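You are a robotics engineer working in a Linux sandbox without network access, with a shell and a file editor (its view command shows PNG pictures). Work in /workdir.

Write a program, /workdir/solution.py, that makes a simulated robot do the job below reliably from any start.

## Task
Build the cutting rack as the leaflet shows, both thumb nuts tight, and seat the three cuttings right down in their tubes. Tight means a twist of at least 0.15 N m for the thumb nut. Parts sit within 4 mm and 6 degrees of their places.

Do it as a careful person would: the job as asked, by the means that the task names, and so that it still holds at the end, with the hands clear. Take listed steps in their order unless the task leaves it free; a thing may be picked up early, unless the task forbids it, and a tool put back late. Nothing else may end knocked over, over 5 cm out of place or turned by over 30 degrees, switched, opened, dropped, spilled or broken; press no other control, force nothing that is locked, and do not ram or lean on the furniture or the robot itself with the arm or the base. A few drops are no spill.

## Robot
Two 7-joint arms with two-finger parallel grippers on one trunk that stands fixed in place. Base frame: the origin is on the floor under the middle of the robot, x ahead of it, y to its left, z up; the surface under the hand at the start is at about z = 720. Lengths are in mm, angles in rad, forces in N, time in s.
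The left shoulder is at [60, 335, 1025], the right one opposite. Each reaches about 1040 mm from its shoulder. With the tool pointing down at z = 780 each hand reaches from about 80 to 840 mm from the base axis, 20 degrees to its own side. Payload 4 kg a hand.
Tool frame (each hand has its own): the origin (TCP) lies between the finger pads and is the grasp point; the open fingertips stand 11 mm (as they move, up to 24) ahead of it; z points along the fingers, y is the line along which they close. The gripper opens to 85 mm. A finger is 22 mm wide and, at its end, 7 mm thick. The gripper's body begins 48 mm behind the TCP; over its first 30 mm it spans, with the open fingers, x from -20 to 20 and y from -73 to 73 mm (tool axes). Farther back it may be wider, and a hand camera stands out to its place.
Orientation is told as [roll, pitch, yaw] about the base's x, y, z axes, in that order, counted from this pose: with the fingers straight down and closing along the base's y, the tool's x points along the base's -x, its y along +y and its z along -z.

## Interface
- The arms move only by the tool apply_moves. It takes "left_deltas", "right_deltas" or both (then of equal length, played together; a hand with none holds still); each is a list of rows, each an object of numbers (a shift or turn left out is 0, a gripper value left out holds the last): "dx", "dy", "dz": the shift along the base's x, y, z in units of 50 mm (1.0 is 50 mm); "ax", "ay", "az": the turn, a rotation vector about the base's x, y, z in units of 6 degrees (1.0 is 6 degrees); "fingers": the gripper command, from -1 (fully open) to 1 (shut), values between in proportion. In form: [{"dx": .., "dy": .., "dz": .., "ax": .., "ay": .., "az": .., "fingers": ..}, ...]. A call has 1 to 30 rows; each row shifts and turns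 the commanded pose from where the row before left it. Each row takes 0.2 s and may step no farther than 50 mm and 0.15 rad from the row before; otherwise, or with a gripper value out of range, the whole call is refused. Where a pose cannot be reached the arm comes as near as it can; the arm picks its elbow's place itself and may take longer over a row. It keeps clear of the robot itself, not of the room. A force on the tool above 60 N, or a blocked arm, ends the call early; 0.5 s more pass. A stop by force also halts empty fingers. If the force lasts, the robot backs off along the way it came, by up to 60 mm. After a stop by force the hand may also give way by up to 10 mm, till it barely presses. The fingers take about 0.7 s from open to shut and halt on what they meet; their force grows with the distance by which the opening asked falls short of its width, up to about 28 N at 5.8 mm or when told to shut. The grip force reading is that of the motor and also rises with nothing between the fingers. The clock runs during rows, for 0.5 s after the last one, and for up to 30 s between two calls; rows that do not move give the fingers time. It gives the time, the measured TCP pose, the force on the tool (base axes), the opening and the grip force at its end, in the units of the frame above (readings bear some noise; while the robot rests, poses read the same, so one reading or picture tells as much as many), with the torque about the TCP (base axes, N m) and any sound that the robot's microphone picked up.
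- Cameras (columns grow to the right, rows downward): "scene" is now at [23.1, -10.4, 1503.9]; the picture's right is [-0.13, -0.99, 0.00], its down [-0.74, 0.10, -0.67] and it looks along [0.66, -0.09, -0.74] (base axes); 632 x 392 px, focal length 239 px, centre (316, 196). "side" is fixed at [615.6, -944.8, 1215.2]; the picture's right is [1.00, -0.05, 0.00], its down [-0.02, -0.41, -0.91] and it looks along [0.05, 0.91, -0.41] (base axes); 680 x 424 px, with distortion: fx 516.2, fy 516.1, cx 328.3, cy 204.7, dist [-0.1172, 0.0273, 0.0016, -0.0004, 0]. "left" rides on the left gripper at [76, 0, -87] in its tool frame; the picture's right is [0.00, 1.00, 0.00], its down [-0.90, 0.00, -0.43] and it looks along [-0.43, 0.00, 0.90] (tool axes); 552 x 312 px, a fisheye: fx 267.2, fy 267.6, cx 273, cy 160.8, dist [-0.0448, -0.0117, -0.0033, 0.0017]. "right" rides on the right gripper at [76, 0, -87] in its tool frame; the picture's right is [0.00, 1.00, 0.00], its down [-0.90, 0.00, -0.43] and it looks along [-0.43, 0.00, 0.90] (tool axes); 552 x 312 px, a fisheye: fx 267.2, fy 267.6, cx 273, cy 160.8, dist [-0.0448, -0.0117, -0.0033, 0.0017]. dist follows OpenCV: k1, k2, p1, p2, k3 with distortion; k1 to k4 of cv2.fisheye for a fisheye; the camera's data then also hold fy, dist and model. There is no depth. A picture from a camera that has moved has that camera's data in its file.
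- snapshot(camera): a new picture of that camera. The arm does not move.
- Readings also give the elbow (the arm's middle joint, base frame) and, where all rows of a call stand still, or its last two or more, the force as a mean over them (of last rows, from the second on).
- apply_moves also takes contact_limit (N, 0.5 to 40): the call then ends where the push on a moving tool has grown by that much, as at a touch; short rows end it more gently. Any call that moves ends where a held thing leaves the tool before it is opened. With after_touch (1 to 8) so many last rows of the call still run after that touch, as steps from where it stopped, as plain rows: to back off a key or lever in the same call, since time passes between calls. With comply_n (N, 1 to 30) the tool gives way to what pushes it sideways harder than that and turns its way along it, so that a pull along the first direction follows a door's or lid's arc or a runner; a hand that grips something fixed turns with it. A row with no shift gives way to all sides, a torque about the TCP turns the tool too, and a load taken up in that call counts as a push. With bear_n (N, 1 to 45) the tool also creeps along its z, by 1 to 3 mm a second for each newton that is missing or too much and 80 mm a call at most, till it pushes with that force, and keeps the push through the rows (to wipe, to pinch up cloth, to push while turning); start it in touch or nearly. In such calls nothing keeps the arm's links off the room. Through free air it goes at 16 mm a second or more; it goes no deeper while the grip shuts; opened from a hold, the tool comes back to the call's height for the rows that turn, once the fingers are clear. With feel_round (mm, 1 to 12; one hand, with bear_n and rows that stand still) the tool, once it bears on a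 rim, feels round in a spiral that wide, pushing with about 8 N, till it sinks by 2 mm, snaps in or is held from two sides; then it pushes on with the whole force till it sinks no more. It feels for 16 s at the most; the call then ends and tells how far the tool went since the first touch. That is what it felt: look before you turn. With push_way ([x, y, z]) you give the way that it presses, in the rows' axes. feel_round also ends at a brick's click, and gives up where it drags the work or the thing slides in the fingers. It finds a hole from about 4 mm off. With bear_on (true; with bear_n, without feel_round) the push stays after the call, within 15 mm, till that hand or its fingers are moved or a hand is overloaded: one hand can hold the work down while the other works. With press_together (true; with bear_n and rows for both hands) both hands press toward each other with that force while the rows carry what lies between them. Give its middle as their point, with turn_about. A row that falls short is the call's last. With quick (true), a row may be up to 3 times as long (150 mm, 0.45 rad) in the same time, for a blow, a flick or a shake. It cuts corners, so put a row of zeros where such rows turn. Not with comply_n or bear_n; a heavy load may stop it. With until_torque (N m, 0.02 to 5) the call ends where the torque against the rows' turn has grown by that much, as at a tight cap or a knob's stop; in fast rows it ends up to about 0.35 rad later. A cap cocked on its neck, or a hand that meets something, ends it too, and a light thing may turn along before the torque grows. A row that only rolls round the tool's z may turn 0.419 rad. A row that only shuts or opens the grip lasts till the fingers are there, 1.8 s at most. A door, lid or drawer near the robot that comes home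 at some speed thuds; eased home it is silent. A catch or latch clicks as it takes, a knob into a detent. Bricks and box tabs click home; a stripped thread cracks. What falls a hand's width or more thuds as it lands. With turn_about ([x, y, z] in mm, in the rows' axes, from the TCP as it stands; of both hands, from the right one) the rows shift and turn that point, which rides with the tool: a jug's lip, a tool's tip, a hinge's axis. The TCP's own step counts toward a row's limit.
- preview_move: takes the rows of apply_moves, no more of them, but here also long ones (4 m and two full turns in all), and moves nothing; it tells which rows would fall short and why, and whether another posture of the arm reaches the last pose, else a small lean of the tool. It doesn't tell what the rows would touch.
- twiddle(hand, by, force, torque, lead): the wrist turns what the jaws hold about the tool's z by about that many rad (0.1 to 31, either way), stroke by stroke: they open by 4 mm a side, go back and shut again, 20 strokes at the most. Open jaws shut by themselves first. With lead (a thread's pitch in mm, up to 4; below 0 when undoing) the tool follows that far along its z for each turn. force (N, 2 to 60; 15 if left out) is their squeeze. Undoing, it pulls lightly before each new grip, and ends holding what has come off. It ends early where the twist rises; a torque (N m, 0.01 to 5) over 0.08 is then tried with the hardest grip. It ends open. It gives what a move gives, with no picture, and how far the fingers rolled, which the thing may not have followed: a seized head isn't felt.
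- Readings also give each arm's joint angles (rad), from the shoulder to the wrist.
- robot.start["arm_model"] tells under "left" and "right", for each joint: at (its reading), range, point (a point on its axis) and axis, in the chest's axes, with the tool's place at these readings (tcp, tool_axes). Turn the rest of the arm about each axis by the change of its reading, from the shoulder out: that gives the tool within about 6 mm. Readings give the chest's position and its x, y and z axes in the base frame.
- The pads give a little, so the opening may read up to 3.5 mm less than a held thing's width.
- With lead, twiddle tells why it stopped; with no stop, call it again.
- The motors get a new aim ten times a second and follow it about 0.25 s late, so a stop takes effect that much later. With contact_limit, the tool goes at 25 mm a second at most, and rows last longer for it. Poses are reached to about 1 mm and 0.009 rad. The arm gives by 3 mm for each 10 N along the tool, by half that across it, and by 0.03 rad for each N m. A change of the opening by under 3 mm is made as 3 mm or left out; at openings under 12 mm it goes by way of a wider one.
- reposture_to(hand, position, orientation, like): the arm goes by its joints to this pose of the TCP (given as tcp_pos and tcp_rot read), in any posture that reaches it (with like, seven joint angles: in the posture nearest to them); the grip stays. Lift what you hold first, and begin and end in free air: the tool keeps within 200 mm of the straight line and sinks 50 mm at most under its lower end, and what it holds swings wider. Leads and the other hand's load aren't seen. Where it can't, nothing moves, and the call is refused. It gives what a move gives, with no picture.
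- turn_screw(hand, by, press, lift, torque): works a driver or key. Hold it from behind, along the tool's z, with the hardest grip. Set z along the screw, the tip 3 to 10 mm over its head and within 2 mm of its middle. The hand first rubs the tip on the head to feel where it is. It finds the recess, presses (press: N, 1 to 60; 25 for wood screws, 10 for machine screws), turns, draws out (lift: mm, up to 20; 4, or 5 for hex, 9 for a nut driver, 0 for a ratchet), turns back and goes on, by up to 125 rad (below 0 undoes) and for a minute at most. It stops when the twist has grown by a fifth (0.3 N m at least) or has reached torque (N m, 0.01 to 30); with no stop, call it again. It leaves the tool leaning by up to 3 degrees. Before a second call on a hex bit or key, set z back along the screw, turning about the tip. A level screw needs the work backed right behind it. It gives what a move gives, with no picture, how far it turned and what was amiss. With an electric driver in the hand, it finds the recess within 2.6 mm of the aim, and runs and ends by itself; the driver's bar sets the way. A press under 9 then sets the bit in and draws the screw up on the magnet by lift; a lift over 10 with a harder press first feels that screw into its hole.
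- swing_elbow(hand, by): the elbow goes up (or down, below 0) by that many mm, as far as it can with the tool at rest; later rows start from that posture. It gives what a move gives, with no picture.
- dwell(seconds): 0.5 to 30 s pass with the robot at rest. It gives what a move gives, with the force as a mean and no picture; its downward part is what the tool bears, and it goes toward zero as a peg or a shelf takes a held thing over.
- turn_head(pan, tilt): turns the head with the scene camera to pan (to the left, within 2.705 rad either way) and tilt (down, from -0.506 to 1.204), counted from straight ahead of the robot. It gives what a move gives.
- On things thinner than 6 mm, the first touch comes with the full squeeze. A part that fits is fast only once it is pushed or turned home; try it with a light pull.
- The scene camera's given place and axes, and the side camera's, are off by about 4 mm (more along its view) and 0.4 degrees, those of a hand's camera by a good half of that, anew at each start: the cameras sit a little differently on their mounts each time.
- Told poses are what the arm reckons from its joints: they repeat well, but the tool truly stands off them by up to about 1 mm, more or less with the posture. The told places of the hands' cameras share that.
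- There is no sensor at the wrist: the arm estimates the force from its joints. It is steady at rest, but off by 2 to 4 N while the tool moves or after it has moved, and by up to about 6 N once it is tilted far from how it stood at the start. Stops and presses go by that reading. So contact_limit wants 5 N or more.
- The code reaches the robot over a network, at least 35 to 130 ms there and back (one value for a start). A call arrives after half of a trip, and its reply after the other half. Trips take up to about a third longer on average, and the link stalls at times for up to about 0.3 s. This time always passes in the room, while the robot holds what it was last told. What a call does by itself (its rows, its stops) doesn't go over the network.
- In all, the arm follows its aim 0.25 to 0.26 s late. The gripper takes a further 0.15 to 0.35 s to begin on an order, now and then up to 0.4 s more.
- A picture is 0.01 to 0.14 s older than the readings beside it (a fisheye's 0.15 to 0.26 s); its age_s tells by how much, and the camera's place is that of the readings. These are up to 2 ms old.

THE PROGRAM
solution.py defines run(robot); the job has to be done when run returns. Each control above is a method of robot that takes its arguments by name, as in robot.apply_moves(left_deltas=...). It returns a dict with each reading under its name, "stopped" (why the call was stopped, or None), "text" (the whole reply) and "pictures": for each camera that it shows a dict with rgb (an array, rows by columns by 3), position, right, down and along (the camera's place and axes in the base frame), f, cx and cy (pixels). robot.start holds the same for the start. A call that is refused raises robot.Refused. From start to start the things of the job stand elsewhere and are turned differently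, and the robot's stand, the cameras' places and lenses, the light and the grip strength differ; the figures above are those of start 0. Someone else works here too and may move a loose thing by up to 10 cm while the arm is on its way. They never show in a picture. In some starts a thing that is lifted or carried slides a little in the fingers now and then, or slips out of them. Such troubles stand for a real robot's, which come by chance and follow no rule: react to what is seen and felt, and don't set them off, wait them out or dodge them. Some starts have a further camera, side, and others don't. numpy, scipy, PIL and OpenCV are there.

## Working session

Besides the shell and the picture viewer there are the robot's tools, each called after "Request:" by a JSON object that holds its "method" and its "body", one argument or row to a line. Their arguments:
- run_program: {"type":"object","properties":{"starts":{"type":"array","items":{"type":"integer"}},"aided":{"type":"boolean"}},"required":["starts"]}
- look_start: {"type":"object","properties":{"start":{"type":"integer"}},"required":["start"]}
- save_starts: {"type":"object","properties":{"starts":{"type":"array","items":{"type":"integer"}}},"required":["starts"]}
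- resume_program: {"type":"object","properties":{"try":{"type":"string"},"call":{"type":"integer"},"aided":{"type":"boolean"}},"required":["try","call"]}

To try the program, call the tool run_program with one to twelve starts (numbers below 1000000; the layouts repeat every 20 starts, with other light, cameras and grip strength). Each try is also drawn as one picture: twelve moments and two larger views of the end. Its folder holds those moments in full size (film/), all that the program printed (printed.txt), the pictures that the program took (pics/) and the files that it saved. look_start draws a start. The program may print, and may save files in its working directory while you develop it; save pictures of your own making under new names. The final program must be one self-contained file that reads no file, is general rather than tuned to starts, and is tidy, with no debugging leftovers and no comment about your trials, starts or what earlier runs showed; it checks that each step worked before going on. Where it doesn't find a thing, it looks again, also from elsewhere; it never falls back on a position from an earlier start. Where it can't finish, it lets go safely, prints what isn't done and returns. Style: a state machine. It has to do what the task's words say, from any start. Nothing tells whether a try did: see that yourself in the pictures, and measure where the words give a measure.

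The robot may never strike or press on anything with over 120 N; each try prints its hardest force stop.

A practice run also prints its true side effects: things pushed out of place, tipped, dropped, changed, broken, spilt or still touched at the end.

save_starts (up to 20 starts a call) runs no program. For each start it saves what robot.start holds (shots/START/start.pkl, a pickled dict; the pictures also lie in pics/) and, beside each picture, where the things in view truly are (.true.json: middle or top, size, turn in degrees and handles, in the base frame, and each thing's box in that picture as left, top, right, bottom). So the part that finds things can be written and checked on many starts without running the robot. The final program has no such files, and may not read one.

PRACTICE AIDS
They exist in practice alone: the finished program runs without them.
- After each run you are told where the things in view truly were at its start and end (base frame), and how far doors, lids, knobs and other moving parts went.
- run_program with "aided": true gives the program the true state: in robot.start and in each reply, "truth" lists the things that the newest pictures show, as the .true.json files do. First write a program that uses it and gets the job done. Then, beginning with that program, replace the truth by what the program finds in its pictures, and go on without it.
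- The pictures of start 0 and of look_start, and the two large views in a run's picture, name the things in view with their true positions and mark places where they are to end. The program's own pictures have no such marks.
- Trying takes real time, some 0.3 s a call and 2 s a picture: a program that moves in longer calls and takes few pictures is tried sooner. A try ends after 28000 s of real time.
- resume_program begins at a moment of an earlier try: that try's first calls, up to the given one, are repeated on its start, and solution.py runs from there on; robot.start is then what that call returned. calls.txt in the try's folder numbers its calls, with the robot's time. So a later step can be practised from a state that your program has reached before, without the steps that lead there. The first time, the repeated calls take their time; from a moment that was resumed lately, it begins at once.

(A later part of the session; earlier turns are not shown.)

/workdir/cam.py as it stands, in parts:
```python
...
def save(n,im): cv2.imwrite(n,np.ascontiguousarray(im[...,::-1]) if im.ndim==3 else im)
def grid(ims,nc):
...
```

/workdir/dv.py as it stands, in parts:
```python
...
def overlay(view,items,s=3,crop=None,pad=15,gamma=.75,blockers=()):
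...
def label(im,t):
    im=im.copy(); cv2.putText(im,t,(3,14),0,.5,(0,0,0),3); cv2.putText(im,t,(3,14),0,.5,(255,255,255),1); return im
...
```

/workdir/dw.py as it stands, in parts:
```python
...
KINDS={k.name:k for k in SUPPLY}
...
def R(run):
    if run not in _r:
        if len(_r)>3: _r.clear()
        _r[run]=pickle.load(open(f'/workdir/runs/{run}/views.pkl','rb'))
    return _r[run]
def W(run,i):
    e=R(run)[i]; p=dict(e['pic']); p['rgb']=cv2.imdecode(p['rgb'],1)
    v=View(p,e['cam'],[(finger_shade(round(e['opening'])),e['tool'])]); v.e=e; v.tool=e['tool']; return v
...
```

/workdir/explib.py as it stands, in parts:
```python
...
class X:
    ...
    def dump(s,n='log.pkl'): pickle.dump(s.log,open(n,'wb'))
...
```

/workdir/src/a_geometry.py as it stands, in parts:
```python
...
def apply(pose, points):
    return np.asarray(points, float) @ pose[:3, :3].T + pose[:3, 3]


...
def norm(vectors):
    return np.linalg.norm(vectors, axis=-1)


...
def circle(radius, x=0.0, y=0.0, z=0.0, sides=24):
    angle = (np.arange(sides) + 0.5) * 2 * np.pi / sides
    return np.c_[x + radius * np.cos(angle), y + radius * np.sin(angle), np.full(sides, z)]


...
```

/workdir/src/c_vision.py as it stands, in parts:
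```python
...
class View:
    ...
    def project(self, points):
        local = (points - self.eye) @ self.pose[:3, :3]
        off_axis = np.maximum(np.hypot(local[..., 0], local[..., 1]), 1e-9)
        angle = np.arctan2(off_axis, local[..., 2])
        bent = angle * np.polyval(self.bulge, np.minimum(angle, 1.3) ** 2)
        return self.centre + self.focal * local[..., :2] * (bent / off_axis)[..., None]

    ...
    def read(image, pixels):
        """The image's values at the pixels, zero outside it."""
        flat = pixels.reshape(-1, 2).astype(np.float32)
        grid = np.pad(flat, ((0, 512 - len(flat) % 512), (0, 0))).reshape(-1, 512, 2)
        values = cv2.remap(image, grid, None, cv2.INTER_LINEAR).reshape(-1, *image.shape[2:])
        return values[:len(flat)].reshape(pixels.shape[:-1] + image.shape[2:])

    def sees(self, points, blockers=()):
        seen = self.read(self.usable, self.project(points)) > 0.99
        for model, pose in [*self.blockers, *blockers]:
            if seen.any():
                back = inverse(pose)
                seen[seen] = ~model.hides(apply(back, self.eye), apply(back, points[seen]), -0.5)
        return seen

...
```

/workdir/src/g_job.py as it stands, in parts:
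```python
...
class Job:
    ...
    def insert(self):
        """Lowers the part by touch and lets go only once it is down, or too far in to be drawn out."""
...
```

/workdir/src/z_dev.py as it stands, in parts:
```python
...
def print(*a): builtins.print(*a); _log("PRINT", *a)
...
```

```bash
cd /workdir && cat src/c_vision.py
```

```text
# -------------------------------------------------------------------- vision

WORK_AREA = lattice((270, 570, 0), (3, 3, 1)) + [750, -50, TABLE_HEIGHT]
NOISE = np.random.default_rng(0).standard_normal((2000, 6))


def colour_mix(gains):
    """From red, green and blue to brightness and two colour differences."""
    mix = np.array([[0.3, 1.5, 0.5], [0.5, -1.5, 0.5], [0.2, 0.0, -1.0]])
    return (mix * [gains[0], gains[1], 1.0]).astype(np.float32)


def edge_strength(contrast):
    return contrast ** 2 / (contrast ** 2 + 0.1 ** 2)


def camera_pose(picture):
    pose = shift(*picture["position"])
    pose[:3, :3] = Rotation.from_matrix(np.c_[picture["right"], picture["down"], picture["along"]]).as_matrix()
    return pose


class View:
    """A hand camera's picture, with the camera's pose and what stands in its way."""

    def __init__(self, picture, pose, blockers=()):
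        self.rgb = np.asarray(picture["rgb"])
        self.pose, self.eye = pose, pose[:3, 3]
        self.focal = np.array([picture["f"], picture["fy"]])
        self.centre = np.array([picture["cx"], picture["cy"]])
        self.bulge = [*picture["dist"][::-1], 1.0]
        self.blockers = list(blockers)
        self.light = cv2.GaussianBlur((self.rgb.astype(np.float32) / 255) ** 2.2 + 0.008, (0, 0), 0.6)
        rows, columns = np.nonzero(cv2.blur(self.rgb.max(2), (5, 5)) > 25)
        lit = np.zeros(self.rgb.shape[:2], np.uint8)
        cv2.fillConvexPoly(lit, cv2.convexHull(np.c_[columns, rows].astype(np.int32)), 1)
        self.usable = ndimage.binary_erosion(lit, iterations=5).astype(np.float32)
        self.edge_maps, self.colours = {}, {}

    def project(self, points):
        local = (points - self.eye) @ self.pose[:3, :3]
        off_axis = np.maximum(np.hypot(local[..., 0], local[..., 1]), 1e-9)
        angle = np.arctan2(off_axis, local[..., 2])
        bent = angle * np.polyval(self.bulge, np.minimum(angle, 1.3) ** 2)
        return self.centre + self.focal * local[..., :2] * (bent / off_axis)[..., None]

    def jacobian(self, points):
        """Pixels per mm along the base's axes, as points x 2 x 3."""
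        steps = self.project(points[:, None] + 0.1 * np.eye(3)) - self.project(points)[:, None]
        return steps.transpose(0, 2, 1) / 0.1

    @staticmethod
    def read(image, pixels):
        """The image's values at the pixels, zero outside it."""
        flat = pixels.reshape(-1, 2).astype(np.float32)
        grid = np.pad(flat, ((0, 512 - len(flat) % 512), (0, 0))).reshape(-1, 512, 2)
        values = cv2.remap(image, grid, None, cv2.INTER_LINEAR).reshape(-1, *image.shape[2:])
        return values[:len(flat)].reshape(pixels.shape[:-1] + image.shape[2:])

    def sees(self, points, blockers=()):
        seen = self.read(self.usable, self.project(points)) > 0.99
        for model, pose in [*self.blockers, *blockers]:
            if seen.any():
                back = inverse(pose)
                seen[seen] = ~model.hides(apply(back, self.eye), apply(back, points[seen]), -0.5)
        return seen

    def edge_map(self, gains):
        """Per pixel, (a, b, c): an edge with normal angle t scores (a + b cos 2t + c sin 2t) squared."""
        if gains not in self.edge_maps:
            channels = np.log(cv2.GaussianBlur(self.light, (0, 0), 0.7)) @ colour_mix(gains)
            down, right = np.gradient(channels, axis=(0, 1))
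            xx, xy, yy = (right * right).sum(2), (right * down).sum(2), (down * down).sum(2)
            energy = xx + yy + 1e-9
            scale = np.sqrt(edge_strength(np.sqrt(energy))) * self.usable / (2 * energy)
            self.edge_maps[gains] = np.dstack([energy, xx - yy, 2 * xy]) * scale[..., None]
        return self.edge_maps[gains]

    def classify(self, board, blockers=()):
        """Works out how likely each pixel shows each colour.

        Points on the pale board are the reference: its hue is taken where it is not overexposed.
        """
        log = np.log(self.light)
        samples = self.read(log, self.project(board[self.sees(board + Z, blockers)]))
        if len(samples) < 30:
            samples = log.reshape(-1, 3)
        mid_tones = samples[np.argsort(np.abs(samples[:, 0] + 0.5))[:len(samples) // 8]]
        log = log - np.median(mid_tones - mid_tones[:, 2:], 0) - np.percentile(samples[:, 2], 85)
        feature = np.dstack([log[..., 0] - log[..., 1], log[..., 2] - log[..., 1], log[..., 1]])
        density = {name: np.exp(-0.5 * (((feature - np.float32(mean)) / np.float32(deviation)) ** 2).sum(2))
                   / np.float32(np.prod(deviation)) for name, (mean, deviation) in COLOURS.items()}
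        scale = self.usable / (sum(density.values()) + 0.3)
        self.colours = {name: image * scale for name, image in density.items()}


class Edges:
    """The edges of a model at a pose, as they should appear in a view."""

    def __init__(self, model, pose, view, blockers=()):
        index = model.edges_seen_from(apply(inverse(pose), view.eye))
        self.index = index = index[view.sees(apply(pose, model.points[index]), blockers)]
        self.view = view
        self.points = apply(pose, model.points[index])
        self.pixels = view.project(self.points)
        self.jacobian = view.jacobian(self.points)
        along = np.einsum("nij,nj->ni", self.jacobian, model.tangents[index] @ pose[:3, :3].T)
        self.along = unit(along)
        self.across = self.along[:, ::-1] * [1, -1]
        self.weights = np.minimum(norm(along) * model.lengths[index], 5.0)

    def motion(self, basis, pivot):
        """Pixels per shift along and per turn about the basis's axes, as points x 2 x 6."""
        turning = np.cross((self.points - pivot)[:, None], self.jacobian)
        return np.concatenate([self.jacobian @ basis, turning @ basis], 2)

    def confirmed(self, changes, basis, pivot, gains):
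        """For each small change of the pose, the length of the edges that the picture confirms."""
        some = slice(None, None, 1 + len(self.points) // 120)
        moved = np.tensordot(changes, self.motion(basis, pivot)[some], (1, 2))
        nx, ny = self.across[some].T
        values = self.view.read(self.view.edge_map(gains), self.pixels[some] + moved)
        response = values[..., 0] + values[..., 1] * (nx * nx - ny * ny) + values[..., 2] * 2 * nx * ny
        return response ** 2 @ self.weights[some] * some.step

    def steps_near(self, reach, gains):
        """Offsets across each edge at which the picture has a step, and their strengths."""
        offsets = np.arange(-reach - 1, reach + 1.01, 0.5)
        lines = self.pixels[:, None] + offsets[:, None] * self.across[:, None]
        profile = 1e-4 + sum(View.read(self.view.light, lines + side * self.along[:, None]) for side in (-1.2, 0, 1.2))
        profile /= profile.mean(1, keepdims=True)
        slope = norm((profile[:, 2:] - profile[:, :-2]) @ colour_mix(gains))
        before, here, after = slope[:, :-2], slope[:, 1:-1], slope[:, 2:]
        peak = (here > before) & (here >= after)
        between = 0.25 * (before - after) / np.minimum(before - 2 * here + after, -1e-9)
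        strength = edge_strength(here / profile[:, 2:-2].mean(2))
        return offsets[2:-2] + np.where(peak, between, 0), np.where(peak, strength, 0)


def locate(model, guess, views, spread, blockers=(), gains=(1, 1), axes=np.eye(4), pivot=None):
    """Moves a model from a guessed pose until its edges lie on those in the views.

    spread holds the standard deviations of the guess: shifts along the given
    axes, then turns about them through the pivot. Returns the pose and its
    support, the share of the model's visible edges that were found there.
    """
    pivot = apply(guess, model.centre) if pivot is None else pivot
    basis, spread = axes[:3, :3], np.array(spread, float)

    def changed(change):
        return shift(*basis @ change[:3]) @ turn(basis @ change[3:], pivot) @ guess

    sights = [Edges(model, guess, view, blockers) for view in views]
    length = sum(edges.weights.sum() for edges in sights)
    if length < 15:
        return guess, 0.0
    trials = NOISE * spread * 1.3
    for narrowing in (0.3, 0.1, 0):
        score = sum(edges.confirmed(trials, basis, pivot, gains) for edges in sights) / length
        best = trials[np.argsort(0.008 * ((trials / spread) ** 2).sum(1) - score)[:20]]
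        trials = np.repeat(best, 30, 0) + NOISE[:600] * spread * narrowing
    change, prior = best[0], np.diag(1 / spread ** 2)
    for blur in (1.6, 1.0, 0.7):
        sights = [Edges(model, changed(change), view, blockers) for view in views]
        rows = np.concatenate([np.einsum("ni,nij->nj", edges.across, edges.motion(basis, pivot + basis @ change[:3]))
                               for edges in sights])
        offsets, strengths = map(np.concatenate, zip(*(edges.steps_near(np.ceil(2.5 * blur), gains) for edges in sights)))
        weights = np.concatenate([edges.weights for edges in sights])
        step = np.zeros(6)
        for _ in range(8):
            match = strengths * np.exp(-0.5 * ((offsets - (rows @ step)[:, None]) / blur) ** 2)
            total = match.sum(1)
            aim = (match * offsets).sum(1) / np.maximum(total, 1e-9)
            trust = weights / 6 * total / (total + 0.3) / blur ** 2
            step = np.linalg.solve(rows.T @ (rows * trust[:, None]) + prior, rows.T @ (trust * aim) - prior @ change)
        change = change + step
    found = (strengths * np.exp(-0.5 * (offsets - (rows @ step)[:, None]) ** 2)).max(1)
    return changed(change), float(weights @ found / max(weights.sum(), 40))


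def true_mount(picture, told_mount, opening):
    """Where a hand's camera really sits in the tool frame, going by the pads in its picture."""
    view, pads = View(picture, told_mount), pad_marks(opening)
    starts = [shift(*step) for step in lattice((4, 4, 0), (4, 4, 1)) @ told_mount[:3, :3].T]
    fits = [locate(pads, start, [view], [3] * 3 + [0.0035] * 3, pivot=view.eye) for start in starts]
    pose, support = max(fits, key=lambda fit: fit[1])
    return inverse(pose) @ told_mount, support


def colour_share(kind, poses, views, maps, blockers):
    """For each pose, the share of the part's visible body that has its colours."""
    points = apply_each(poses, kind.inside)
    total, count = 0.0, 0.0
    for view, image in zip(views, maps):
        seen = view.sees(points.reshape(-1, 3), blockers).reshape(points.shape[:2])
        total = total + (view.read(image, view.project(points)) * seen).sum(1)
        count = count + seen.sum(1)
    return total / np.maximum(count, 0.6 * len(kind.inside))


def unclaimed_colours(kind, view, known):
    """Per pixel, how likely it shows a part of this kind, not a known one or the base of the same wood."""
    image = sum(view.colours[name] for name in kind.colours)
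    for model, pose in known:
        if model is kind.model or model is BASE.model and kind.colours == BASE.colours:
            corners = apply(pose, model.corners)[:, None] + 4 * np.r_[np.eye(3), -np.eye(3)]
            outline = cv2.convexHull(view.project(corners).reshape(-1, 2).astype(np.int32))
            image = image * cv2.fillConvexPoly(np.ones_like(image), outline, 0.4 * (model is BASE.model))
    return image


def terrain(obstacles, level=np.inf):
    """A map of the heights, one pixel per mm, of the table and of all that reaches down to a level."""
    heights = np.full((1600, 1200), TABLE_HEIGHT, np.float32)
    bodies = [apply(pose, solid.corners) for model, pose in obstacles for solid in model.solids]
    for corners in sorted(bodies, key=lambda corners: corners[:, 2].max()):
        if corners[:, 2].min() < level:
            outline = cv2.convexHull(np.round(corners[:, :2] + [0, 800]).astype(np.int32))
            cv2.fillConvexPoly(heights, outline, corners[:, 2].max())
    return heights


def height_above(heights, points):
    """How far the lowest of some points is above a map of heights."""
    return (points[..., 2] - View.read(heights, points[..., :2] + [0, 800])).min(-1)


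def settle(kind, guess, views, maps, blockers):
    """Leans and shifts a guessed pose until the part rests low on what is under it and lies on its colours."""
    centre = kind.model.centre
    heights = ndimage.minimum_filter(terrain(blockers, apply(guess, centre)[2] + 15), 3)
    spread = np.r_[5, 5, 5, np.minimum(12 * kind.swings, 0.25)]
    trials = NOISE[:400] * spread
    for narrowing in (0.5, 0.3, 0.2, 0.1, 0):
        changes = np.tile(np.eye(4), (len(trials), 1, 1))
        changes[:, :3, :3], changes[:, :3, 3] = Rotation.from_rotvec(trials[:, 3:]).as_matrix(), trials[:, :3]
        poses = guess @ shift(*centre) @ changes @ shift(*-centre)
        poses[:, 2, 3] -= height_above(heights, apply_each(poses, kind.skin))
        score = (colour_share(kind, poses, views, maps, blockers) - 0.01 * (poses[:, 2] @ [*centre, 1])
                 - 0.002 * ((trials / spread) ** 2).sum(1))
        best = np.argsort(-score)[:10]
        trials = np.repeat(trials[best], 15, 0) + NOISE[:150] * spread * narrowing
    return poses[best[0]]


def seed_poses(kind, rest, floor, views, maps, blockers):
    """The places and headings at which a part in this rest covers more of its colours than lie round it."""
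    centre = apply(rest, kind.model.centre)
    places = floor + centre[2] * Z
    colours = [view.read(cv2.GaussianBlur(image, (0, 0), 2), view.project(places)) for view, image in zip(views, maps)]
    places = places[np.max(colours, 0) > 0.25]
    if not len(places):
        return
    sights = [view.sees(places, blockers) for view in views]
    sizes = [int(4 * kind.model.radius * view.focal[0] / norm(places - view.eye).min()) for view in views]
    contrasts = [image - 0.7 * cv2.blur(image, (size, size)) for image, size in zip(maps, sizes)]
    upright = abs(rest[2, 2]) > 0.99
    turns = 1 if upright and kind.round else int(np.clip(kind.model.radius / 2, 12, 36)) * (1 if upright else 2)
    for angle in np.arange(turns) * (np.pi if upright else 2 * np.pi) / turns - np.pi / 2:
        pose = turn(angle * Z) @ shift(*-centre) @ rest
        points = places[:, None] + apply(pose, kind.inside[:24])
        share = sum(view.read(image, view.project(points)).mean(1) * seen
                    for view, image, seen in zip(views, contrasts, sights)) / (np.sum(sights, 0) + 0.3)
        for _ in range(max(6, 40 // turns)):
            best = share.argmax()
            yield share[best], shift(*places[best]) @ pose
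            share[norm(places - places[best]) < 10] = 0


def search(kind, views, rests, floor, blockers=(), guesses=(), leaning=False):
    """The likeliest poses of a part over any of the floor's points, as (score, pose), best first.

    rests are poses on a floor at height zero; a leaning part may be well off them.
    """
    maps = [unclaimed_colours(kind, view, blockers) for view in views]
    seeds = [(1.0, -1, guess) for guess in guesses]
    seeds += [(share, k, pose) for k, rest in enumerate(rests) for share, pose in seed_poses(kind, rest, floor, views, maps, blockers)]
    tried, fits = [], []
    for share, k, seed in sorted(seeds, key=lambda seed: -seed[0]):
        centre = apply(seed, kind.model.centre)
        alike = sum(k == other and norm(centre - place) < max(kind.model.radius / 2, 25) for other, place in tried)
        if share < 0.1 or alike >= (4 if leaning else 7) or len(tried) >= 30:
            continue
        tried.append((k, centre))
        starts = [(seed, (4, 4, 1, 0.02, 0.02, 0.07), np.eye(4))]
        if leaning:
            leaned = settle(kind, seed, views, maps, blockers)
            starts.append((leaned, np.r_[2, 2, 2, 2 * kind.swings], leaned))
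        for start, spread, axes in starts:
            pose, support = locate(kind.model, start, views, spread, blockers, kind.gains, axes)
            fits.append((support * np.sqrt(colour_share(kind, pose[None], views, maps, blockers)[0]), pose))
    distinct = []
    for score, pose in sorted(fits, key=lambda fit: -fit[0]):
        if all(kind.model.distance(apply(inverse(other) @ pose, kind.inside)).min() > 0 for _, other in distinct):
            distinct.append((score, pose))
    return distinct


def mouth_gleam(pose, view, blockers):
    """How clearly a view shows the pale ring of a tube's mouth where a pose has it."""
    rings = apply(pose, MOUTH + lattice((1.5, 1.5, 4), (1.5, 1.5, 0.8))[:, None])
    pixels = view.project(rings)
    across = unit(np.roll(pixels, 1, 1) - np.roll(pixels, -1, 1))[..., ::-1] * [1, -1]
    across *= max(2.0, 2.0 * view.focal[0] / norm(view.eye - rings.mean((0, 1))))
    seen = view.sees(apply(pose, MOUTH), blockers)
    inner, ring, outer = (view.read(np.log(view.light[..., 2]), pixels + side * across)[:, seen] for side in (-1, 0, 1))
    return max(0, np.clip(ring - np.maximum(inner, outer), -0.15, 0.3).sum(1).max() / max(seen.sum(), 20))


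def colours_on_leaflet(view):
    """The cuttings' colours from left to right in the leaflet's view from above, or None."""
    log = np.log(view.light)
    paper = (log.min(2) > np.log(0.4) + np.percentile(log.min(2), 99)) & (log[..., 2] - log[..., 0] > -0.7)
    sheets, count = ndimage.label(ndimage.binary_closing(paper, iterations=1))
    if not count:
        return None
    sheet = sheets == 1 + np.bincount(sheets.ravel())[1:].argmax()
    log = log - np.median(log[sheet], 0)
    figures, count = ndimage.label(ndimage.binary_opening(ndimage.binary_fill_holes(sheet) & ~sheet))
    for label in range(1, count + 1):
        rows, columns = np.nonzero(figures == label)
        if len(rows) < 200:
            continue
        middle, size, angle = cv2.minAreaRect(np.c_[columns, rows].astype(np.float32))
        angle = np.radians(angle + 90 * (size[1] > size[0]))
        if len(rows) < 0.85 * size[0] * size[1] or not 1.9 < max(size) / min(size) < 4:
            continue
        along = np.array([np.cos(angle), np.sin(angle)])
        along *= np.sign(along @ (Y @ view.pose[:3, :2]))
        order = []
        for y in POCKETS:
            spot = norm(np.c_[columns, rows] - middle - along * max(size) * y / 224) < 0.06 * max(size)
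            pixels = log[rows[spot], columns[spot]]
            red, green, blue = pixels[pixels.sum(1) >= np.median(pixels.sum(1))].mean(0)
            order.append(min(INKS, key=lambda ink: norm(np.subtract(INKS[ink], (red - green, blue - green)))))
        if set(order) == set(INKS):
            return order
    return None
```

```bash
cd /workdir && cat src/z_dev.py hook_drop.py dw.py dv.py ed.py
```

```text
# ---- practice harness (not part of the final program)
import pickle, time, traceback, builtins
np.set_printoptions(precision=1, suppress=True, linewidth=200)
_LOG = open("log.txt", "w")
_S = dict(t=0.0, truth=None, views=[], tag="", job=None)
def _log(*a): builtins.print(f"{_S['t']:6.1f}", *a, file=_LOG, flush=True)
def print(*a): builtins.print(*a); _log("PRINT", *a)
def _fmt(T): return "None" if T is None else f"{T[:3,3]} rot {np.degrees(Rotation.from_matrix(T[:3,:3]).as_rotvec())}"
_NAMES = {"base": "rack base", "rack": "rack base", "upright": "upright", "rail": "rail", "thumb nut": "nut", "tube": "rooting", "green cutting": "ivy", "pink cutting": "nerve", "yellow cutting": "peper"}
def _true(kind, pose):
    if not _S["truth"] or pose is None: return ""
    c = apply(pose, kind.model.centre)
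    ts = [t for t in _S["truth"] if _NAMES[kind.name] in t["name"]]
    if not ts: return "TRUE none"
    t = min(ts, key=lambda t: norm(np.array(t["centre"]) - c))
    return f"TRUE {t['centre']} err {c - t['centre']} yaw {t['yaw']} tilt {t['tilt']}"
_call = Hand.call
def _call2(self, control, **kw):
    t = time.time(); r = _call(self, control, **kw); _S["t"] = r["time"]
    if r.get("truth"): _S["truth"] = r["truth"]
    rows = kw.get(self.name + "_deltas")
    extra = {k: v for k, v in kw.items() if not k.endswith("_deltas") and k not in ("like", "hand")}
    notes = [l[:110] for l in r["text"].split("\n") if "out of reach" in l or "went since" in l or "rolled" in l or "sound" in l or "heard" in l]
    _log("   ", self.name[0], control[:7], len(rows or []), extra or "", "->", self.pose[:3, 3], f"f{np.round(self.pose[:3,2]*100).astype(int)} y{yaw_of(self.pose):.2f} j{np.round(self.joints,1)} e{np.round(r[self.name+'_elbow']).astype(int)} w{self.opening} F", r[self.name + "_contact_force"], (r["stopped"] or "")[:140], *notes)
    return r
Hand.call = _call2
_tighten = Hand.tighten
def _tighten2(self, tool):
    seen = []
    sf = Hand.set_fingers
    def spy(s, o):
        b = s.torque; sf(s, o)
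        if o > 0: seen.append(round(float((s.torque - b) @ tool[:3, 2]), 2))
    Hand.set_fingers = spy
    try: return _tighten(self, tool)
    finally: Hand.set_fingers = sf; _log("      TWISTS", seen)
Hand.tighten = _tighten2
_follow = Hand.follow
def _follow2(self, poses, stride, **o):
    s = _follow(self, poses, stride, **o)
    if 'contact_limit' not in o and (norm((self.pose - poses[-1])[:3, 3]) > 3 or norm(rotation_between(self.pose, poses[-1])) > 0.03): _log("      MISS", (self.pose - poses[-1])[:3, 3], np.degrees(rotation_between(poses[-1], self.pose)))
    return s
Hand.follow = _follow2
_reaches = Hand.reaches
def _reaches2(self, *goals):
    got = {}
    class Spy:
        def preview_move(s, **kw):
            got.update(robot.preview_move(**kw)); return got
    robot, self.robot = self.robot, Spy()
    try: ok = _reaches(self, *goals)
    finally: self.robot = robot
    if not ok: _log("      NOREACH", self.name[0], *[g[:3, 3] for g in goals], got["text"][:200].replace("\n", "|"))
    return ok
Hand.reaches = _reaches2
_look = Hand.look
def _look2(self):
    got = {}
    class Spy:
        def snapshot(s, **kw):
            got.update(robot.snapshot(**kw)); return got
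    robot, self.robot = self.robot, Spy()
    try: v = _look(self)
    finally: self.robot = robot
    if got.get("truth"): _S["truth"] = got["truth"]
    j = _S["job"]; p = dict(got["pictures"][self.name]); p["rgb"] = cv2.imencode(".png", np.asarray(p["rgb"]))[1]
    v.index = len(_S["views"])
    _S["views"].append(dict(tag=_S["tag"], step=j.step and j.step.name, hand=self.name, pic=p, cam=v.pose, tool=self.pose, opening=self.opening, truth=_S["truth"], t=_S["t"], held=j.held, base=j.scene.base,
        parts=[(q.kind.name, q.pose) for q in j.scene.parts], holders=[T for m, T in j.scene.fixtures], fits=[]))
    _log("    look", v.index, f"mount {self.mount_support:.2f}" if v.index < 6 else "")
    return v
Hand.look = _look2
_locate = locate
_Q = dict(on=False)
def locate(model, guess, views, spread, *a, **kw):
    pose, support = _locate(model, guess, views, spread, *a, **kw)
    if _Q["on"]:
        kind = next((k for k in SUPPLY if k.model is model), None)
        d = inverse(guess) @ pose
        _log("      fit", kind.name if kind else "rack", f"{support:.2f}", pose[:3, 3], "moved", (pose - guess)[:3, 3], np.degrees(rotation_between(guess, pose)), f"tilt {np.degrees(tilt_of(pose)):.1f}", _true(kind, pose) if kind else "")
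        for v in views: _S["views"][v.index]["fits"].append((kind.name if kind else "rack", guess, pose, support, np.array(spread)))
    return pose, support
def _loud(name):
    f = getattr(Job, name)
    def g(self, *a, **kw):
        _Q["on"] = True
        try: return f(self, *a, **kw)
        finally: _Q["on"] = False
    setattr(Job, name, g)
for _n in ("sight_part", "sight_base", "stud_offset"): _loud(_n)
_search = search
def search(kind, views, rests, *a, **kw):
    t = time.time(); f = _search(kind, views, rests, *a, **kw)
    _log("      search", kind.name, len(rests), f"{time.time()-t:.1f}s", "; ".join(f"{s:.2f} {np.round(apply(p, kind.model.centre)).astype(int)} t{np.degrees(tilt_of(p)):.0f}" for s, p in f[:4]), _true(kind, f[0][1]) if f else "")
    return f
def _state(name):
    f = getattr(Job, name)
    def g(self):
        _S["tag"] = name; _log(name.upper(), self.step.name if self.step else "")
        r = f(self)
        if name == "plan_move" and self.plan: _log("      plan", self.plan.hand.name, f"{self.plan.cost:.2f}", self.plan.pick[:3, 3], np.round(self.plan.pick[:3, 2] * 100), self.plan.place[:3, 3], np.round(self.plan.place[:3, 2] * 100), "w", self.plan.grasp.width, "goal", self.plan.goal[:3, 3], "ruled out", [len(h.ruled_out) for h in self.hands])
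        if name == "read_leaflet": _log("      ", [s.name for s in self.steps[-3:]])
        return r
    setattr(Job, name, g)
for _n in "get_ready survey seek study nudge read_leaflet plan_move approach pick align reorient insert verify fasten lay_down put_back inspect straighten retire".split(): _state(_n)
def run(robot):
    job = _S["job"] = Job(robot); t = time.time()
    try:
        if "dev_hook" in globals(): dev_hook(job, robot)
        job.run()
    except Exception:
        print(traceback.format_exc())
    finally:
        pickle.dump(_S["views"], open("views.pkl", "wb")); _log("real", round(time.time() - t), "cpu", round(time.process_time()))


def dev_hook(job, robot, WHICH=None):
    rng = np.random.default_rng(int(abs(robot.start['left_tcp_pos'][0] * 10) + abs(robot.start['right_tcp_pos'][1] * 1000)))
    dropped = set()
    travel, recover = Job.travel, Job.recover
    def travel2(self, goal, exact=True):
        if self.held is not None and self.step not in dropped and _S['tag'] == 'align':
            dropped.add(self.step)
            if rng.random() < {"upright": 0.4, "rail": 0.15, "thumb nut": 0.2, "tube": 0.5}.get(self.part.kind.name, 0.6):
                path = route(self.hand, goal, self.part.kind.model.cloud(self.held), self.scene.obstacles(self.part))
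                rows = rows_through([self.hand.pose, *path], 40)
                rows = rows[:min(len(rows), rng.integers(4, 15))]
                width = self.hand.opening
                self.hand.call("apply_moves", **{self.hand.name + "_deltas": rows})
                self.hand.set_fingers(min(85, width + (9 if self.part.kind is not UPRIGHT else 40)))
                self.hand.call("dwell", seconds=1)
                if self.part.kind is UPRIGHT: self.hand.call("apply_moves", **{self.hand.name + "_deltas": [{"dz": 0.8}]})
                self.hand.set_fingers(0)
                raise Setback("dropped by the harness")
        return travel(self, goal, exact)
    def fasten(self):
        self.tight.add(self.step)
        return self.choose
    def recover2(self, state, setback):
        nxt = recover(self, state, setback)
        if self.setbacks[self.step] >= 8 and self.step and self.step.kind not in (UPRIGHT, RAIL) and self.held is None and state != self.retire:
            print("HARNESS SKIPS", self.step.name)
            self.seated.pop(self.step, None)
            self.steps = [s for s in self.steps if s is not self.step and not (self.step.kind is TUBE and s.kind in CUTTINGS.values() and s.seat[1] == self.step.seat[1])]
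            if self.part in self.scene.parts:
                self.scene.parts.remove(self.part)
                if self.part.pose is not None: self.scene.fixtures.append((self.part.kind.model, self.part.pose))
            return self.choose
        return nxt
    Job.travel, Job.recover = travel2, recover2
    if rng.random() < 0.7: Job.fasten = fasten
    inspect, once = Job.inspect, []
    def inspect2(self):
        nxt = inspect(self)
        if nxt == self.retire and not once and rng.random() < 0.3:
            once.append(1)
            return self.straighten
        return nxt
    Job.inspect = inspect2
"""offline helpers for harness runs"""
from dv import *
KINDS={k.name:k for k in SUPPLY}
_r={}
def R(run):
    if run not in _r:
        if len(_r)>3: _r.clear()
        _r[run]=pickle.load(open(f'/workdir/runs/{run}/views.pkl','rb'))
    return _r[run]
def W(run,i):
    e=R(run)[i]; p=dict(e['pic']); p['rgb']=cv2.imdecode(p['rgb'],1)
    v=View(p,e['cam'],[(finger_shade(round(e['opening'])),e['tool'])]); v.e=e; v.tool=e['tool']; return v
def sheet(run,ids,name,cols=3,s=.75,gamma=.75):
    ims=[]
    for i in ids:
        v=W(run,i); im=(255*(v.rgb/255.)**gamma).astype(np.uint8)
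        ims.append(label(cv2.resize(im,None,fx=s,fy=s,interpolation=cv2.INTER_AREA),f"{i} {v.e['tag']} {v.e['step']}"))
    save(f'/workdir/v/{name}.png',grid(ims,cols))
"""offline helpers"""
import pickle,glob,sys,os
import numpy as np, cv2
from cam import save,grid
G={}
for f in sorted(glob.glob('/workdir/src/[a-y]*.py')): exec(compile(open(f).read(),f,'exec'),G)
globals().update({k:v for k,v in G.items() if not k.startswith('__')})
np.set_printoptions(precision=2,suppress=True,linewidth=170)
RUNS=[f'runs/016_start{k}' for k in(1,2,3,4)]+[f'runs/017_start{k}' for k in(7,8,10,11,12,13,14,15)]
_c={}
def L(run):
    if run not in _c:
        _c.clear(); _c[run]={e['tag']:e for e in pickle.load(open(f'/workdir/{run}/log.pkl','rb'))}
    return _c[run]
def campose(p):
    T=np.eye(4); T[:3,:3]=Rotation.from_matrix(np.c_[p['right'],p['down'],p['along']]).as_matrix(); T[:3,3]=p['position']; return T
def tcp(e):
    h=e['cam']; T=np.eye(4); T[:3,:3]=Rotation.from_euler('xyz',e['st'][h+'_tcp_rot']).as_matrix(); T=T@DOWN; T[:3,3]=e['st'][h+'_tcp_pos']; return T
def overlay(view,items,s=3,crop=None,pad=15,gamma=.75,blockers=()):
    E=[Edges(m,T,view,blockers) for m,T in items]
    U=np.concatenate([e.pixels for e in E])
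    H,W=view.rgb.shape[:2]
    if crop is None:
        if len(U)==0: crop=(0,0,W,H)
        else: crop=(max(0,int(U[:,0].min()-pad)),max(0,int(U[:,1].min()-pad)),min(W,int(U[:,0].max()+pad)),min(H,int(U[:,1].max()+pad)))
    x0,y0,x1,y1=crop
    if s>20: s=s/max(x1-x0,y1-y0)
    im=(255*(view.rgb[y0:y1,x0:x1]/255.)**gamma).astype(np.uint8)
    im=cv2.resize(im,None,fx=s,fy=s,interpolation=cv2.INTER_CUBIC)
    for k,e in enumerate(E):
        for u in e.pixels: cv2.circle(im,(int(((u[0]-x0+.5)*s-.5)*16),int(((u[1]-y0+.5)*s-.5)*16)),14,[(0,255,0),(0,255,255),(255,0,255),(0,80,255)][k%4],-1,cv2.LINE_AA,4)
    return im
def label(im,t):
    im=im.copy(); cv2.putText(im,t,(3,14),0,.5,(0,0,0),3); cv2.putText(im,t,(3,14),0,.5,(255,255,255),1); return im
def vec(A,B):
    "B relative to A in A's axes: mm, degrees"
    D=inverse(A)@B; return np.r_[D[:3,3],np.degrees(Rotation.from_matrix(D[:3,:3]).as_rotvec())]
def ortho(view,T,x0,x1,y0,y1,s):
    "plane z=0 of T; columns along y, rows along x"
    xs=np.arange(x0,x1,1/s); ys=np.arange(y0,y1,1/s)
    P=np.stack(np.broadcast_arrays(xs[:,None],ys[None],0.),-1)
    return cv2.remap(view.rgb,view.project(apply(T,P)).astype(np.float32),None,cv2.INTER_CUBIC)
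def rule(im,x0,x1,y0,y1,s,step=10,col=(0,255,255)):
    im=np.ascontiguousarray(np.clip(im,0,255).astype(np.uint8))
    for x in np.arange(np.ceil(x0/step)*step,x1,step):
        cv2.putText(im,f'{x:g}',(0,int((x-x0)*s)+4),0,.35,(0,0,255),1)
        for y in np.arange(np.ceil(y0/step)*step,y1,step): cv2.circle(im,(int(round((y-y0)*s)),int(round((x-x0)*s))),1,col,-1)
    for y in np.arange(np.ceil(y0/step)*step,y1,step): cv2.putText(im,f'{y:g}',(int((y-y0)*s)-8,10),0,.35,(0,0,255),1)
    return im
def truth(e,n): return [t for t in e['st']['truth'] if n in t['name']]
_m={}
def mounts(run):
    if run not in _m:
        k=int(run.split('start')[1]); st=pickle.load(open(f'/workdir/shots/{k}/start.pkl','rb')); _m[run]={}
        for h in('left','right'):
            p=st['pictures'][h]; told=inverse(tcp(dict(cam=h,st=st)))@camera_pose(p)
            _m[run][h]=(told,true_mount(p,told,st[h+'_gripper_width'])[0])
    return _m[run]
def V(run,tag):
    e=L(run)[tag]; told,true=mounts(run)[e['cam']]; T=tcp(e)
    v=View(e['pic'],T@true,[(finger_shade(round(e['st'][e['cam']+'_gripper_width'])),T)]); v.tool=T; v.e=e
    return v
def shape_fit(make,p0,sp,obs,iters=3,br=1):
    "obs: list of dict(views,pose,spread,axes,blockers)"
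    from scipy.spatial import cKDTree
    from bundle import collect
    p=np.array(p0,float); sp=np.array(sp,float)
    for it in range(iters):
        m=make(p); dP=[]
        for d in np.eye(len(p)):
            q=make(p+2e-3*d).points; dd=q[cKDTree(q).query(m.points)[1]]-m.points; dd[norm(dd)>.02]=0; dP.append(dd/2e-3)
        dP=np.stack(dP,-1); H=np.diag(1/sp**2); g=-H@(p-p0); RR=[]
        for o in obs:
            ax=o.get('axes',np.eye(4)); Q,o['q']=fit(m,o['pose'],o['views'],o['spread'],ax,blockers=o.get('blockers',()),brightness=br); o['fit']=Q
            if o['q']<.4: continue
            c=apply(o['pose'],m.centre); Js=[];Jp=[];r=[];ww=[]
            for v in o['views']:
                E=Edges(m,Q,v,o.get('blockers',()))
                if not len(E.points): continue
                off,st=E.steps_near(v,3,br); mm=st*np.exp(-.5*(off/1.5)**2); k=mm.argmax(1); i=np.arange(len(k)); pull=np.einsum('ni,nij->nj',E.across,E.jacobian)
                r.append(off[i,k]); ww.append(E.weights/6*st[i,k]*(mm[i,k]>.1)); Js.append(np.einsum('nj,njk->nk',pull@Q[:3,:3],dP[E.index])); Jp.append(np.c_[pull@ax[:3,:3],np.cross(E.points-c,pull)@ax[:3,:3]])
            Js,Jp,r,ww=map(np.concatenate,(Js,Jp,r,ww)); ww=ww/(1+(r/1.)**2); pr=1/np.array(o['spread'])**2
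            dx=np.r_[(apply(Q,m.centre)-c)@ax[:3,:3],rotation_between(o['pose'],Q)@ax[:3,:3]]
            Hp=Jp.T@(Jp*ww[:,None])+np.diag(pr); C=Js.T@(Jp*ww[:,None])
            H+=Js.T@(Js*ww[:,None])-C@np.linalg.solve(Hp,C.T); g+=Js.T@(ww*r)-C@np.linalg.solve(Hp,Jp.T@(ww*r)-pr*dx); RR.append(np.median(abs(r[ww>0])))
        p=p+np.linalg.solve(H,g); print(p,'res',round(np.mean(RR),3),'n',len(RR),'q',round(np.mean([o['q'] for o in obs]),2))
    print('sd',np.sqrt(np.diag(np.linalg.inv(H))))
    return make(p)
def near(m,T,v,span=(5,5,0),step=1,br=1,bl=()):
    S=lattice(span,[step]*3); return shift(*S[scan(m,T,[v],S,bl,br).argmax()])@T
def sub(p,a,b,n=1):
    s=open(p).read(); assert s.count(a)>=1,(p,a); assert n==0 or s.count(a)==n,(p,a,s.count(a)); open(p,'w').write(s.replace(a,b))
def between(p,a,b,new):
    s=open(p).read(); i=s.index(a); j=s.index(b,i) if b else len(s); open(p,'w').write(s[:i]+new+s[j:])
A,K,V,H,P,S,J,D=['/workdir/src/'+n+'.py' for n in 'a_geometry b_kit c_vision d_hands e_planning f_scene g_job z_dev'.split()]
```

```bash
cd /workdir && cat > /tmp/v131.py <<'E'
import sys; sys.path.insert(0,'/workdir')
from dw import *
run='044_start131'
ids=[i for i,e in enumerate(R(run)) if 1258<e['t']<1463]
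print([(i,R(run)[i]['t'],R(run)[i]['tag']) for i in ids])
ims=[]
for i in ids:
    v=W(run,i)
    if v.e['tag'] not in('align','insert','verify','approach'): continue
    f=[x for x in v.e['fits'] if 'cutting' in x[0]]
    best=max(f,key=lambda x:x[3])
    im=overlay(v,[(KINDS[best[0]].model,best[2])],s=330,pad=40)
    im=cv2.copyMakeBorder(im,0,max(0,331-im.shape[0]),0,max(0,331-im.shape[1]),0)[:330,:330]
    ims.append(label(im,f"{i} {v.e['tag']} {best[3]:.2f}"))
save('/workdir/v/a.png',grid(ims,4))
E
python3 /tmp/v131.py
```

```text
[(107, 1259.2, 'align'), (108, 1305.1, 'approach'), (109, 1306.8, 'approach'), (110, 1326.7, 'align'), (111, 1375.0, 'approach'), (112, 1394.0, 'align'), (113, 1398.0, 'align'), (114, 1421.5, 'insert'), (115, 1425.7, 'verify'), (116, 1451.4, 'approach'), (117, 1459.4, 'insert'), (118, 1462.0, 'verify')]
```

View /workdir/v/a.png

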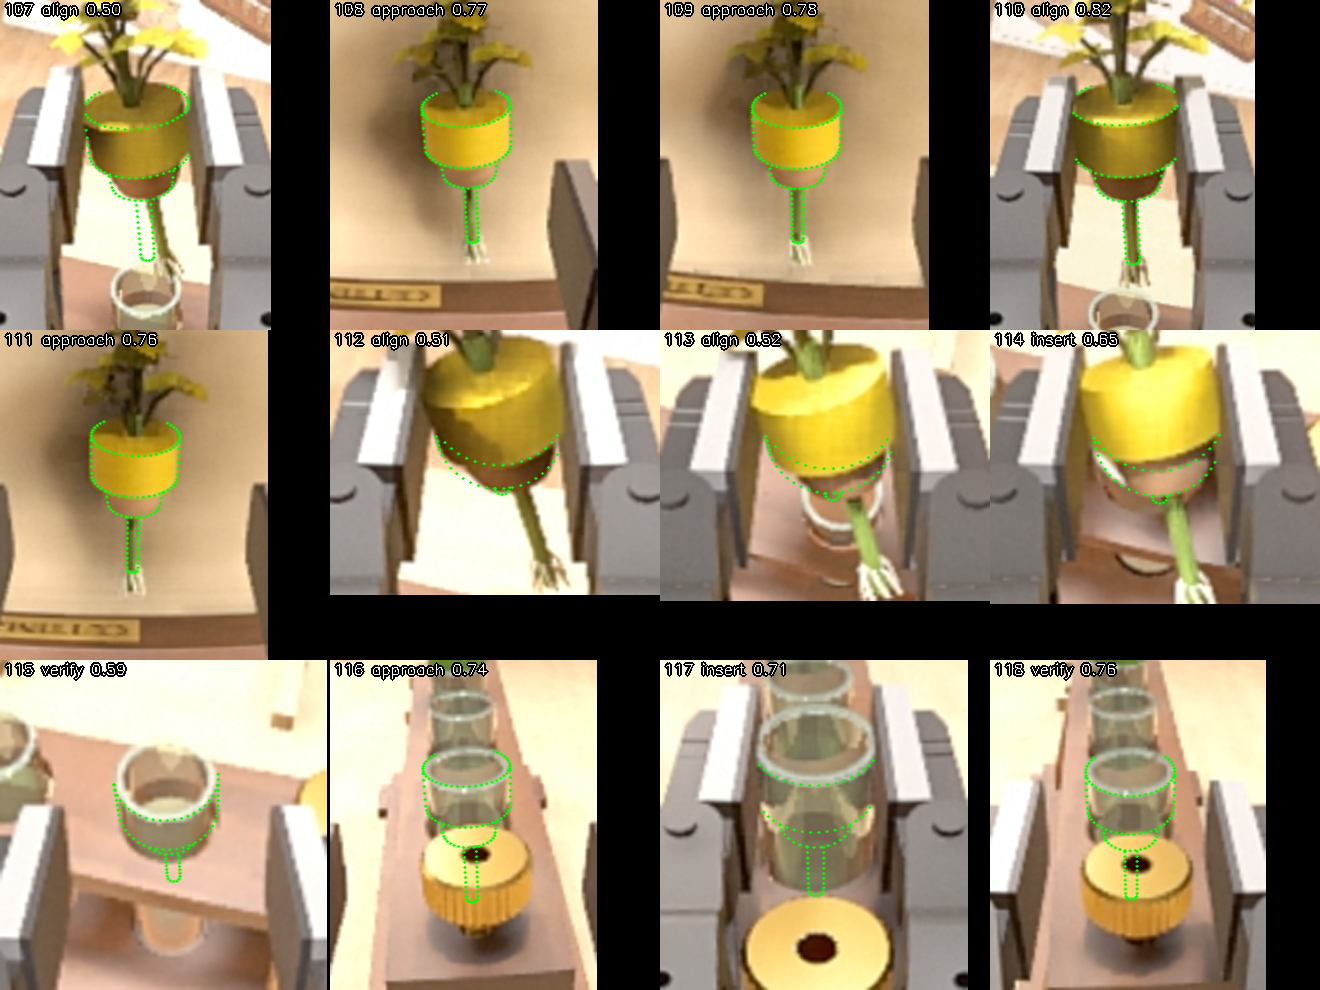

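```bash
cd /workdir && cat > /tmp/col.py <<'E'
import sys; sys.path.insert(0,'/workdir')
from dw import *
N={"green cutting": "ivy", "pink cutting": "nerve", "yellow cutting": "peper"}
rows=[]
for run in sorted(glob.glob('/workdir/runs/04[1-4]_start*')):
    run=os.path.basename(run)
    if not os.path.exists(f'/workdir/runs/{run}/views.pkl'): continue
    for i,e in enumerate(R(run)):
        names={f[0] for f in e['fits'] if 'cutting' in f[0]}
        if not names: continue
        v=W(run,i)
        for n in names:
            best=max((f for f in e['fits'] if f[0]==n),key=lambda f:f[3])
            if best[3]<0.4: continue
            k=KINDS[n]; pose=best[2]
            pts=apply(pose,np.r_[circle(7,z=4,sides=8),circle(7,z=9,sides=8)])
            seen=v.sees(pts)
            if seen.sum()<1: print(run,i,'unseen'); continue
            c=np.log(v.read(v.light,v.project(pts[seen])))
            sat=np.median(c.max(1)-c.min(1))
            t=[t for t in (e['truth'] or []) if N[n] in t['name']]
            err=norm(apply(pose,k.model.centre)-t[0]['centre']) if t else -1
            m=np.median(c,0)
            rows.append((run,i,e['tag'],n[:4],round(best[3],2),round(float(sat),2),round(float(err)),int(seen.sum()),np.round([m[0]-m[1],m[2]-m[1]],2)))
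pickle.dump(rows,open('/tmp/col.pkl','wb'))
for n in('gree','pink','yell'):
    good=sorted([r for r in rows if r[3]==n and 0<=r[6]<15],key=lambda r:r[5]); bad=[r for r in rows if r[3]==n and not 0<=r[6]<15]
    print(n,len(good),np.percentile([r[5] for r in good],[0,5,50,95]))
    for r in good[:5]: print('  good',*r)
    for r in bad[:14]: print('  bad',*r)
E
python3 /tmp/col.py
```

```text
gree 173 [0.63 0.83 1.91 2.28]
  good 042_start106 49 insert gree 0.83 0.63 2 16 [-0.4  -0.63]
  good 042_start102 42 insert gree 0.77 0.65 2 16 [-0.23 -0.65]
  good 042_start106 48 align gree 0.81 0.67 3 16 [-0.41 -0.67]
  good 044_start132 59 insert gree 0.81 0.74 3 16 [-0.32 -0.73]
  good 042_start104 71 align gree 0.78 0.76 3 16 [-0.44 -0.77]
  bad 043_start120 100 align gree 0.45 1.5 16 16 [-0.18 -1.57]
  bad 043_start120 103 align gree 0.42 1.39 16 16 [-0.16 -1.23]
  bad 043_start120 104 align gree 0.42 1.3 15 16 [-0.22 -1.27]
pink 178 [1.01 1.4  1.73 1.88]
  good 044_start138 109 approach pink 0.71 1.01 5 16 [1.   0.39]
  good 044_start133 92 approach pink 0.84 1.1 6 16 [1.15 0.4 ]
  good 041_start20 45 align pink 0.71 1.31 5 16 [1.28 0.02]
  good 044_start132 70 insert pink 0.82 1.31 5 16 [1.29 0.05]
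  good 042_start102 45 align pink 0.76 1.34 3 16 [1.3  0.03]
yell 197 [2.13 2.28 3.04 3.89]
  good 044_start132 74 insert yell 0.92 2.13 2 16 [ 0.53 -1.72]
  good 044_start132 73 align yell 0.81 2.15 3 16 [ 0.54 -1.71]
  good 044_start134 98 align yell 0.78 2.15 2 16 [ 0.52 -1.63]
  good 042_start102 52 align yell 0.8 2.19 2 16 [ 0.59 -1.7 ]
  good 042_start104 79 align yell 0.83 2.21 2 16 [ 0.57 -1.63]
  bad 042_start106 59 verify yell 0.54 2.94 48 16 [ 0.3  -2.67]
  bad 044_start131 115 verify yell 0.59 1.18 228 16 [ 0.55 -0.7 ]
  bad 044_start131 116 approach yell 0.74 0.86 227 16 [ 0.29 -0.63]
  bad 044_start131 117 insert yell 0.71 0.83 233 16 [ 0.39 -0.71]
  bad 044_start131 118 verify yell 0.76 0.88 227 16 [ 0.32 -0.62]
```

```bash
cd /workdir && grep -n PRINT runs/044_start135/log.txt | cut -c1-220 | head -60
```

```text
50:  90.5 PRINT right upright: dropped by the harness
88: 192.9 PRINT right upright: the part slipped out of the fingers
126: 288.3 PRINT right upright: something is in the way of the fingers
142: 302.5 PRINT right upright: the fingers shut at 49.5 mm
171: 391.6 PRINT right upright: the robot refused reposture_to: it found no way there; nothing moved
394: 565.0 PRINT right thumb nut: the part slipped out of the fingers
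547: 770.5 PRINT middle tube: dropped by the harness
612: 907.9 PRINT middle tube: the arm fell short
621: 919.8 PRINT middle tube: the robot refused reposture_to: it found no way there; nothing moved
627: 922.0 PRINT middle tube: the arm fell short
632: 924.4 PRINT middle tube: the robot refused reposture_to: it found no way there; nothing moved
639: 926.7 PRINT middle tube: the arm fell short
644: 929.1 PRINT middle tube: the robot refused reposture_to: it found no way there; nothing moved
651: 931.5 PRINT middle tube: the arm fell short
657: 933.7 PRINT middle tube: the robot refused reposture_to: it found no way there; nothing moved
658: 933.7 PRINT Not done: middle tube, right tube, green cutting, pink cutting, yellow cutting.
```

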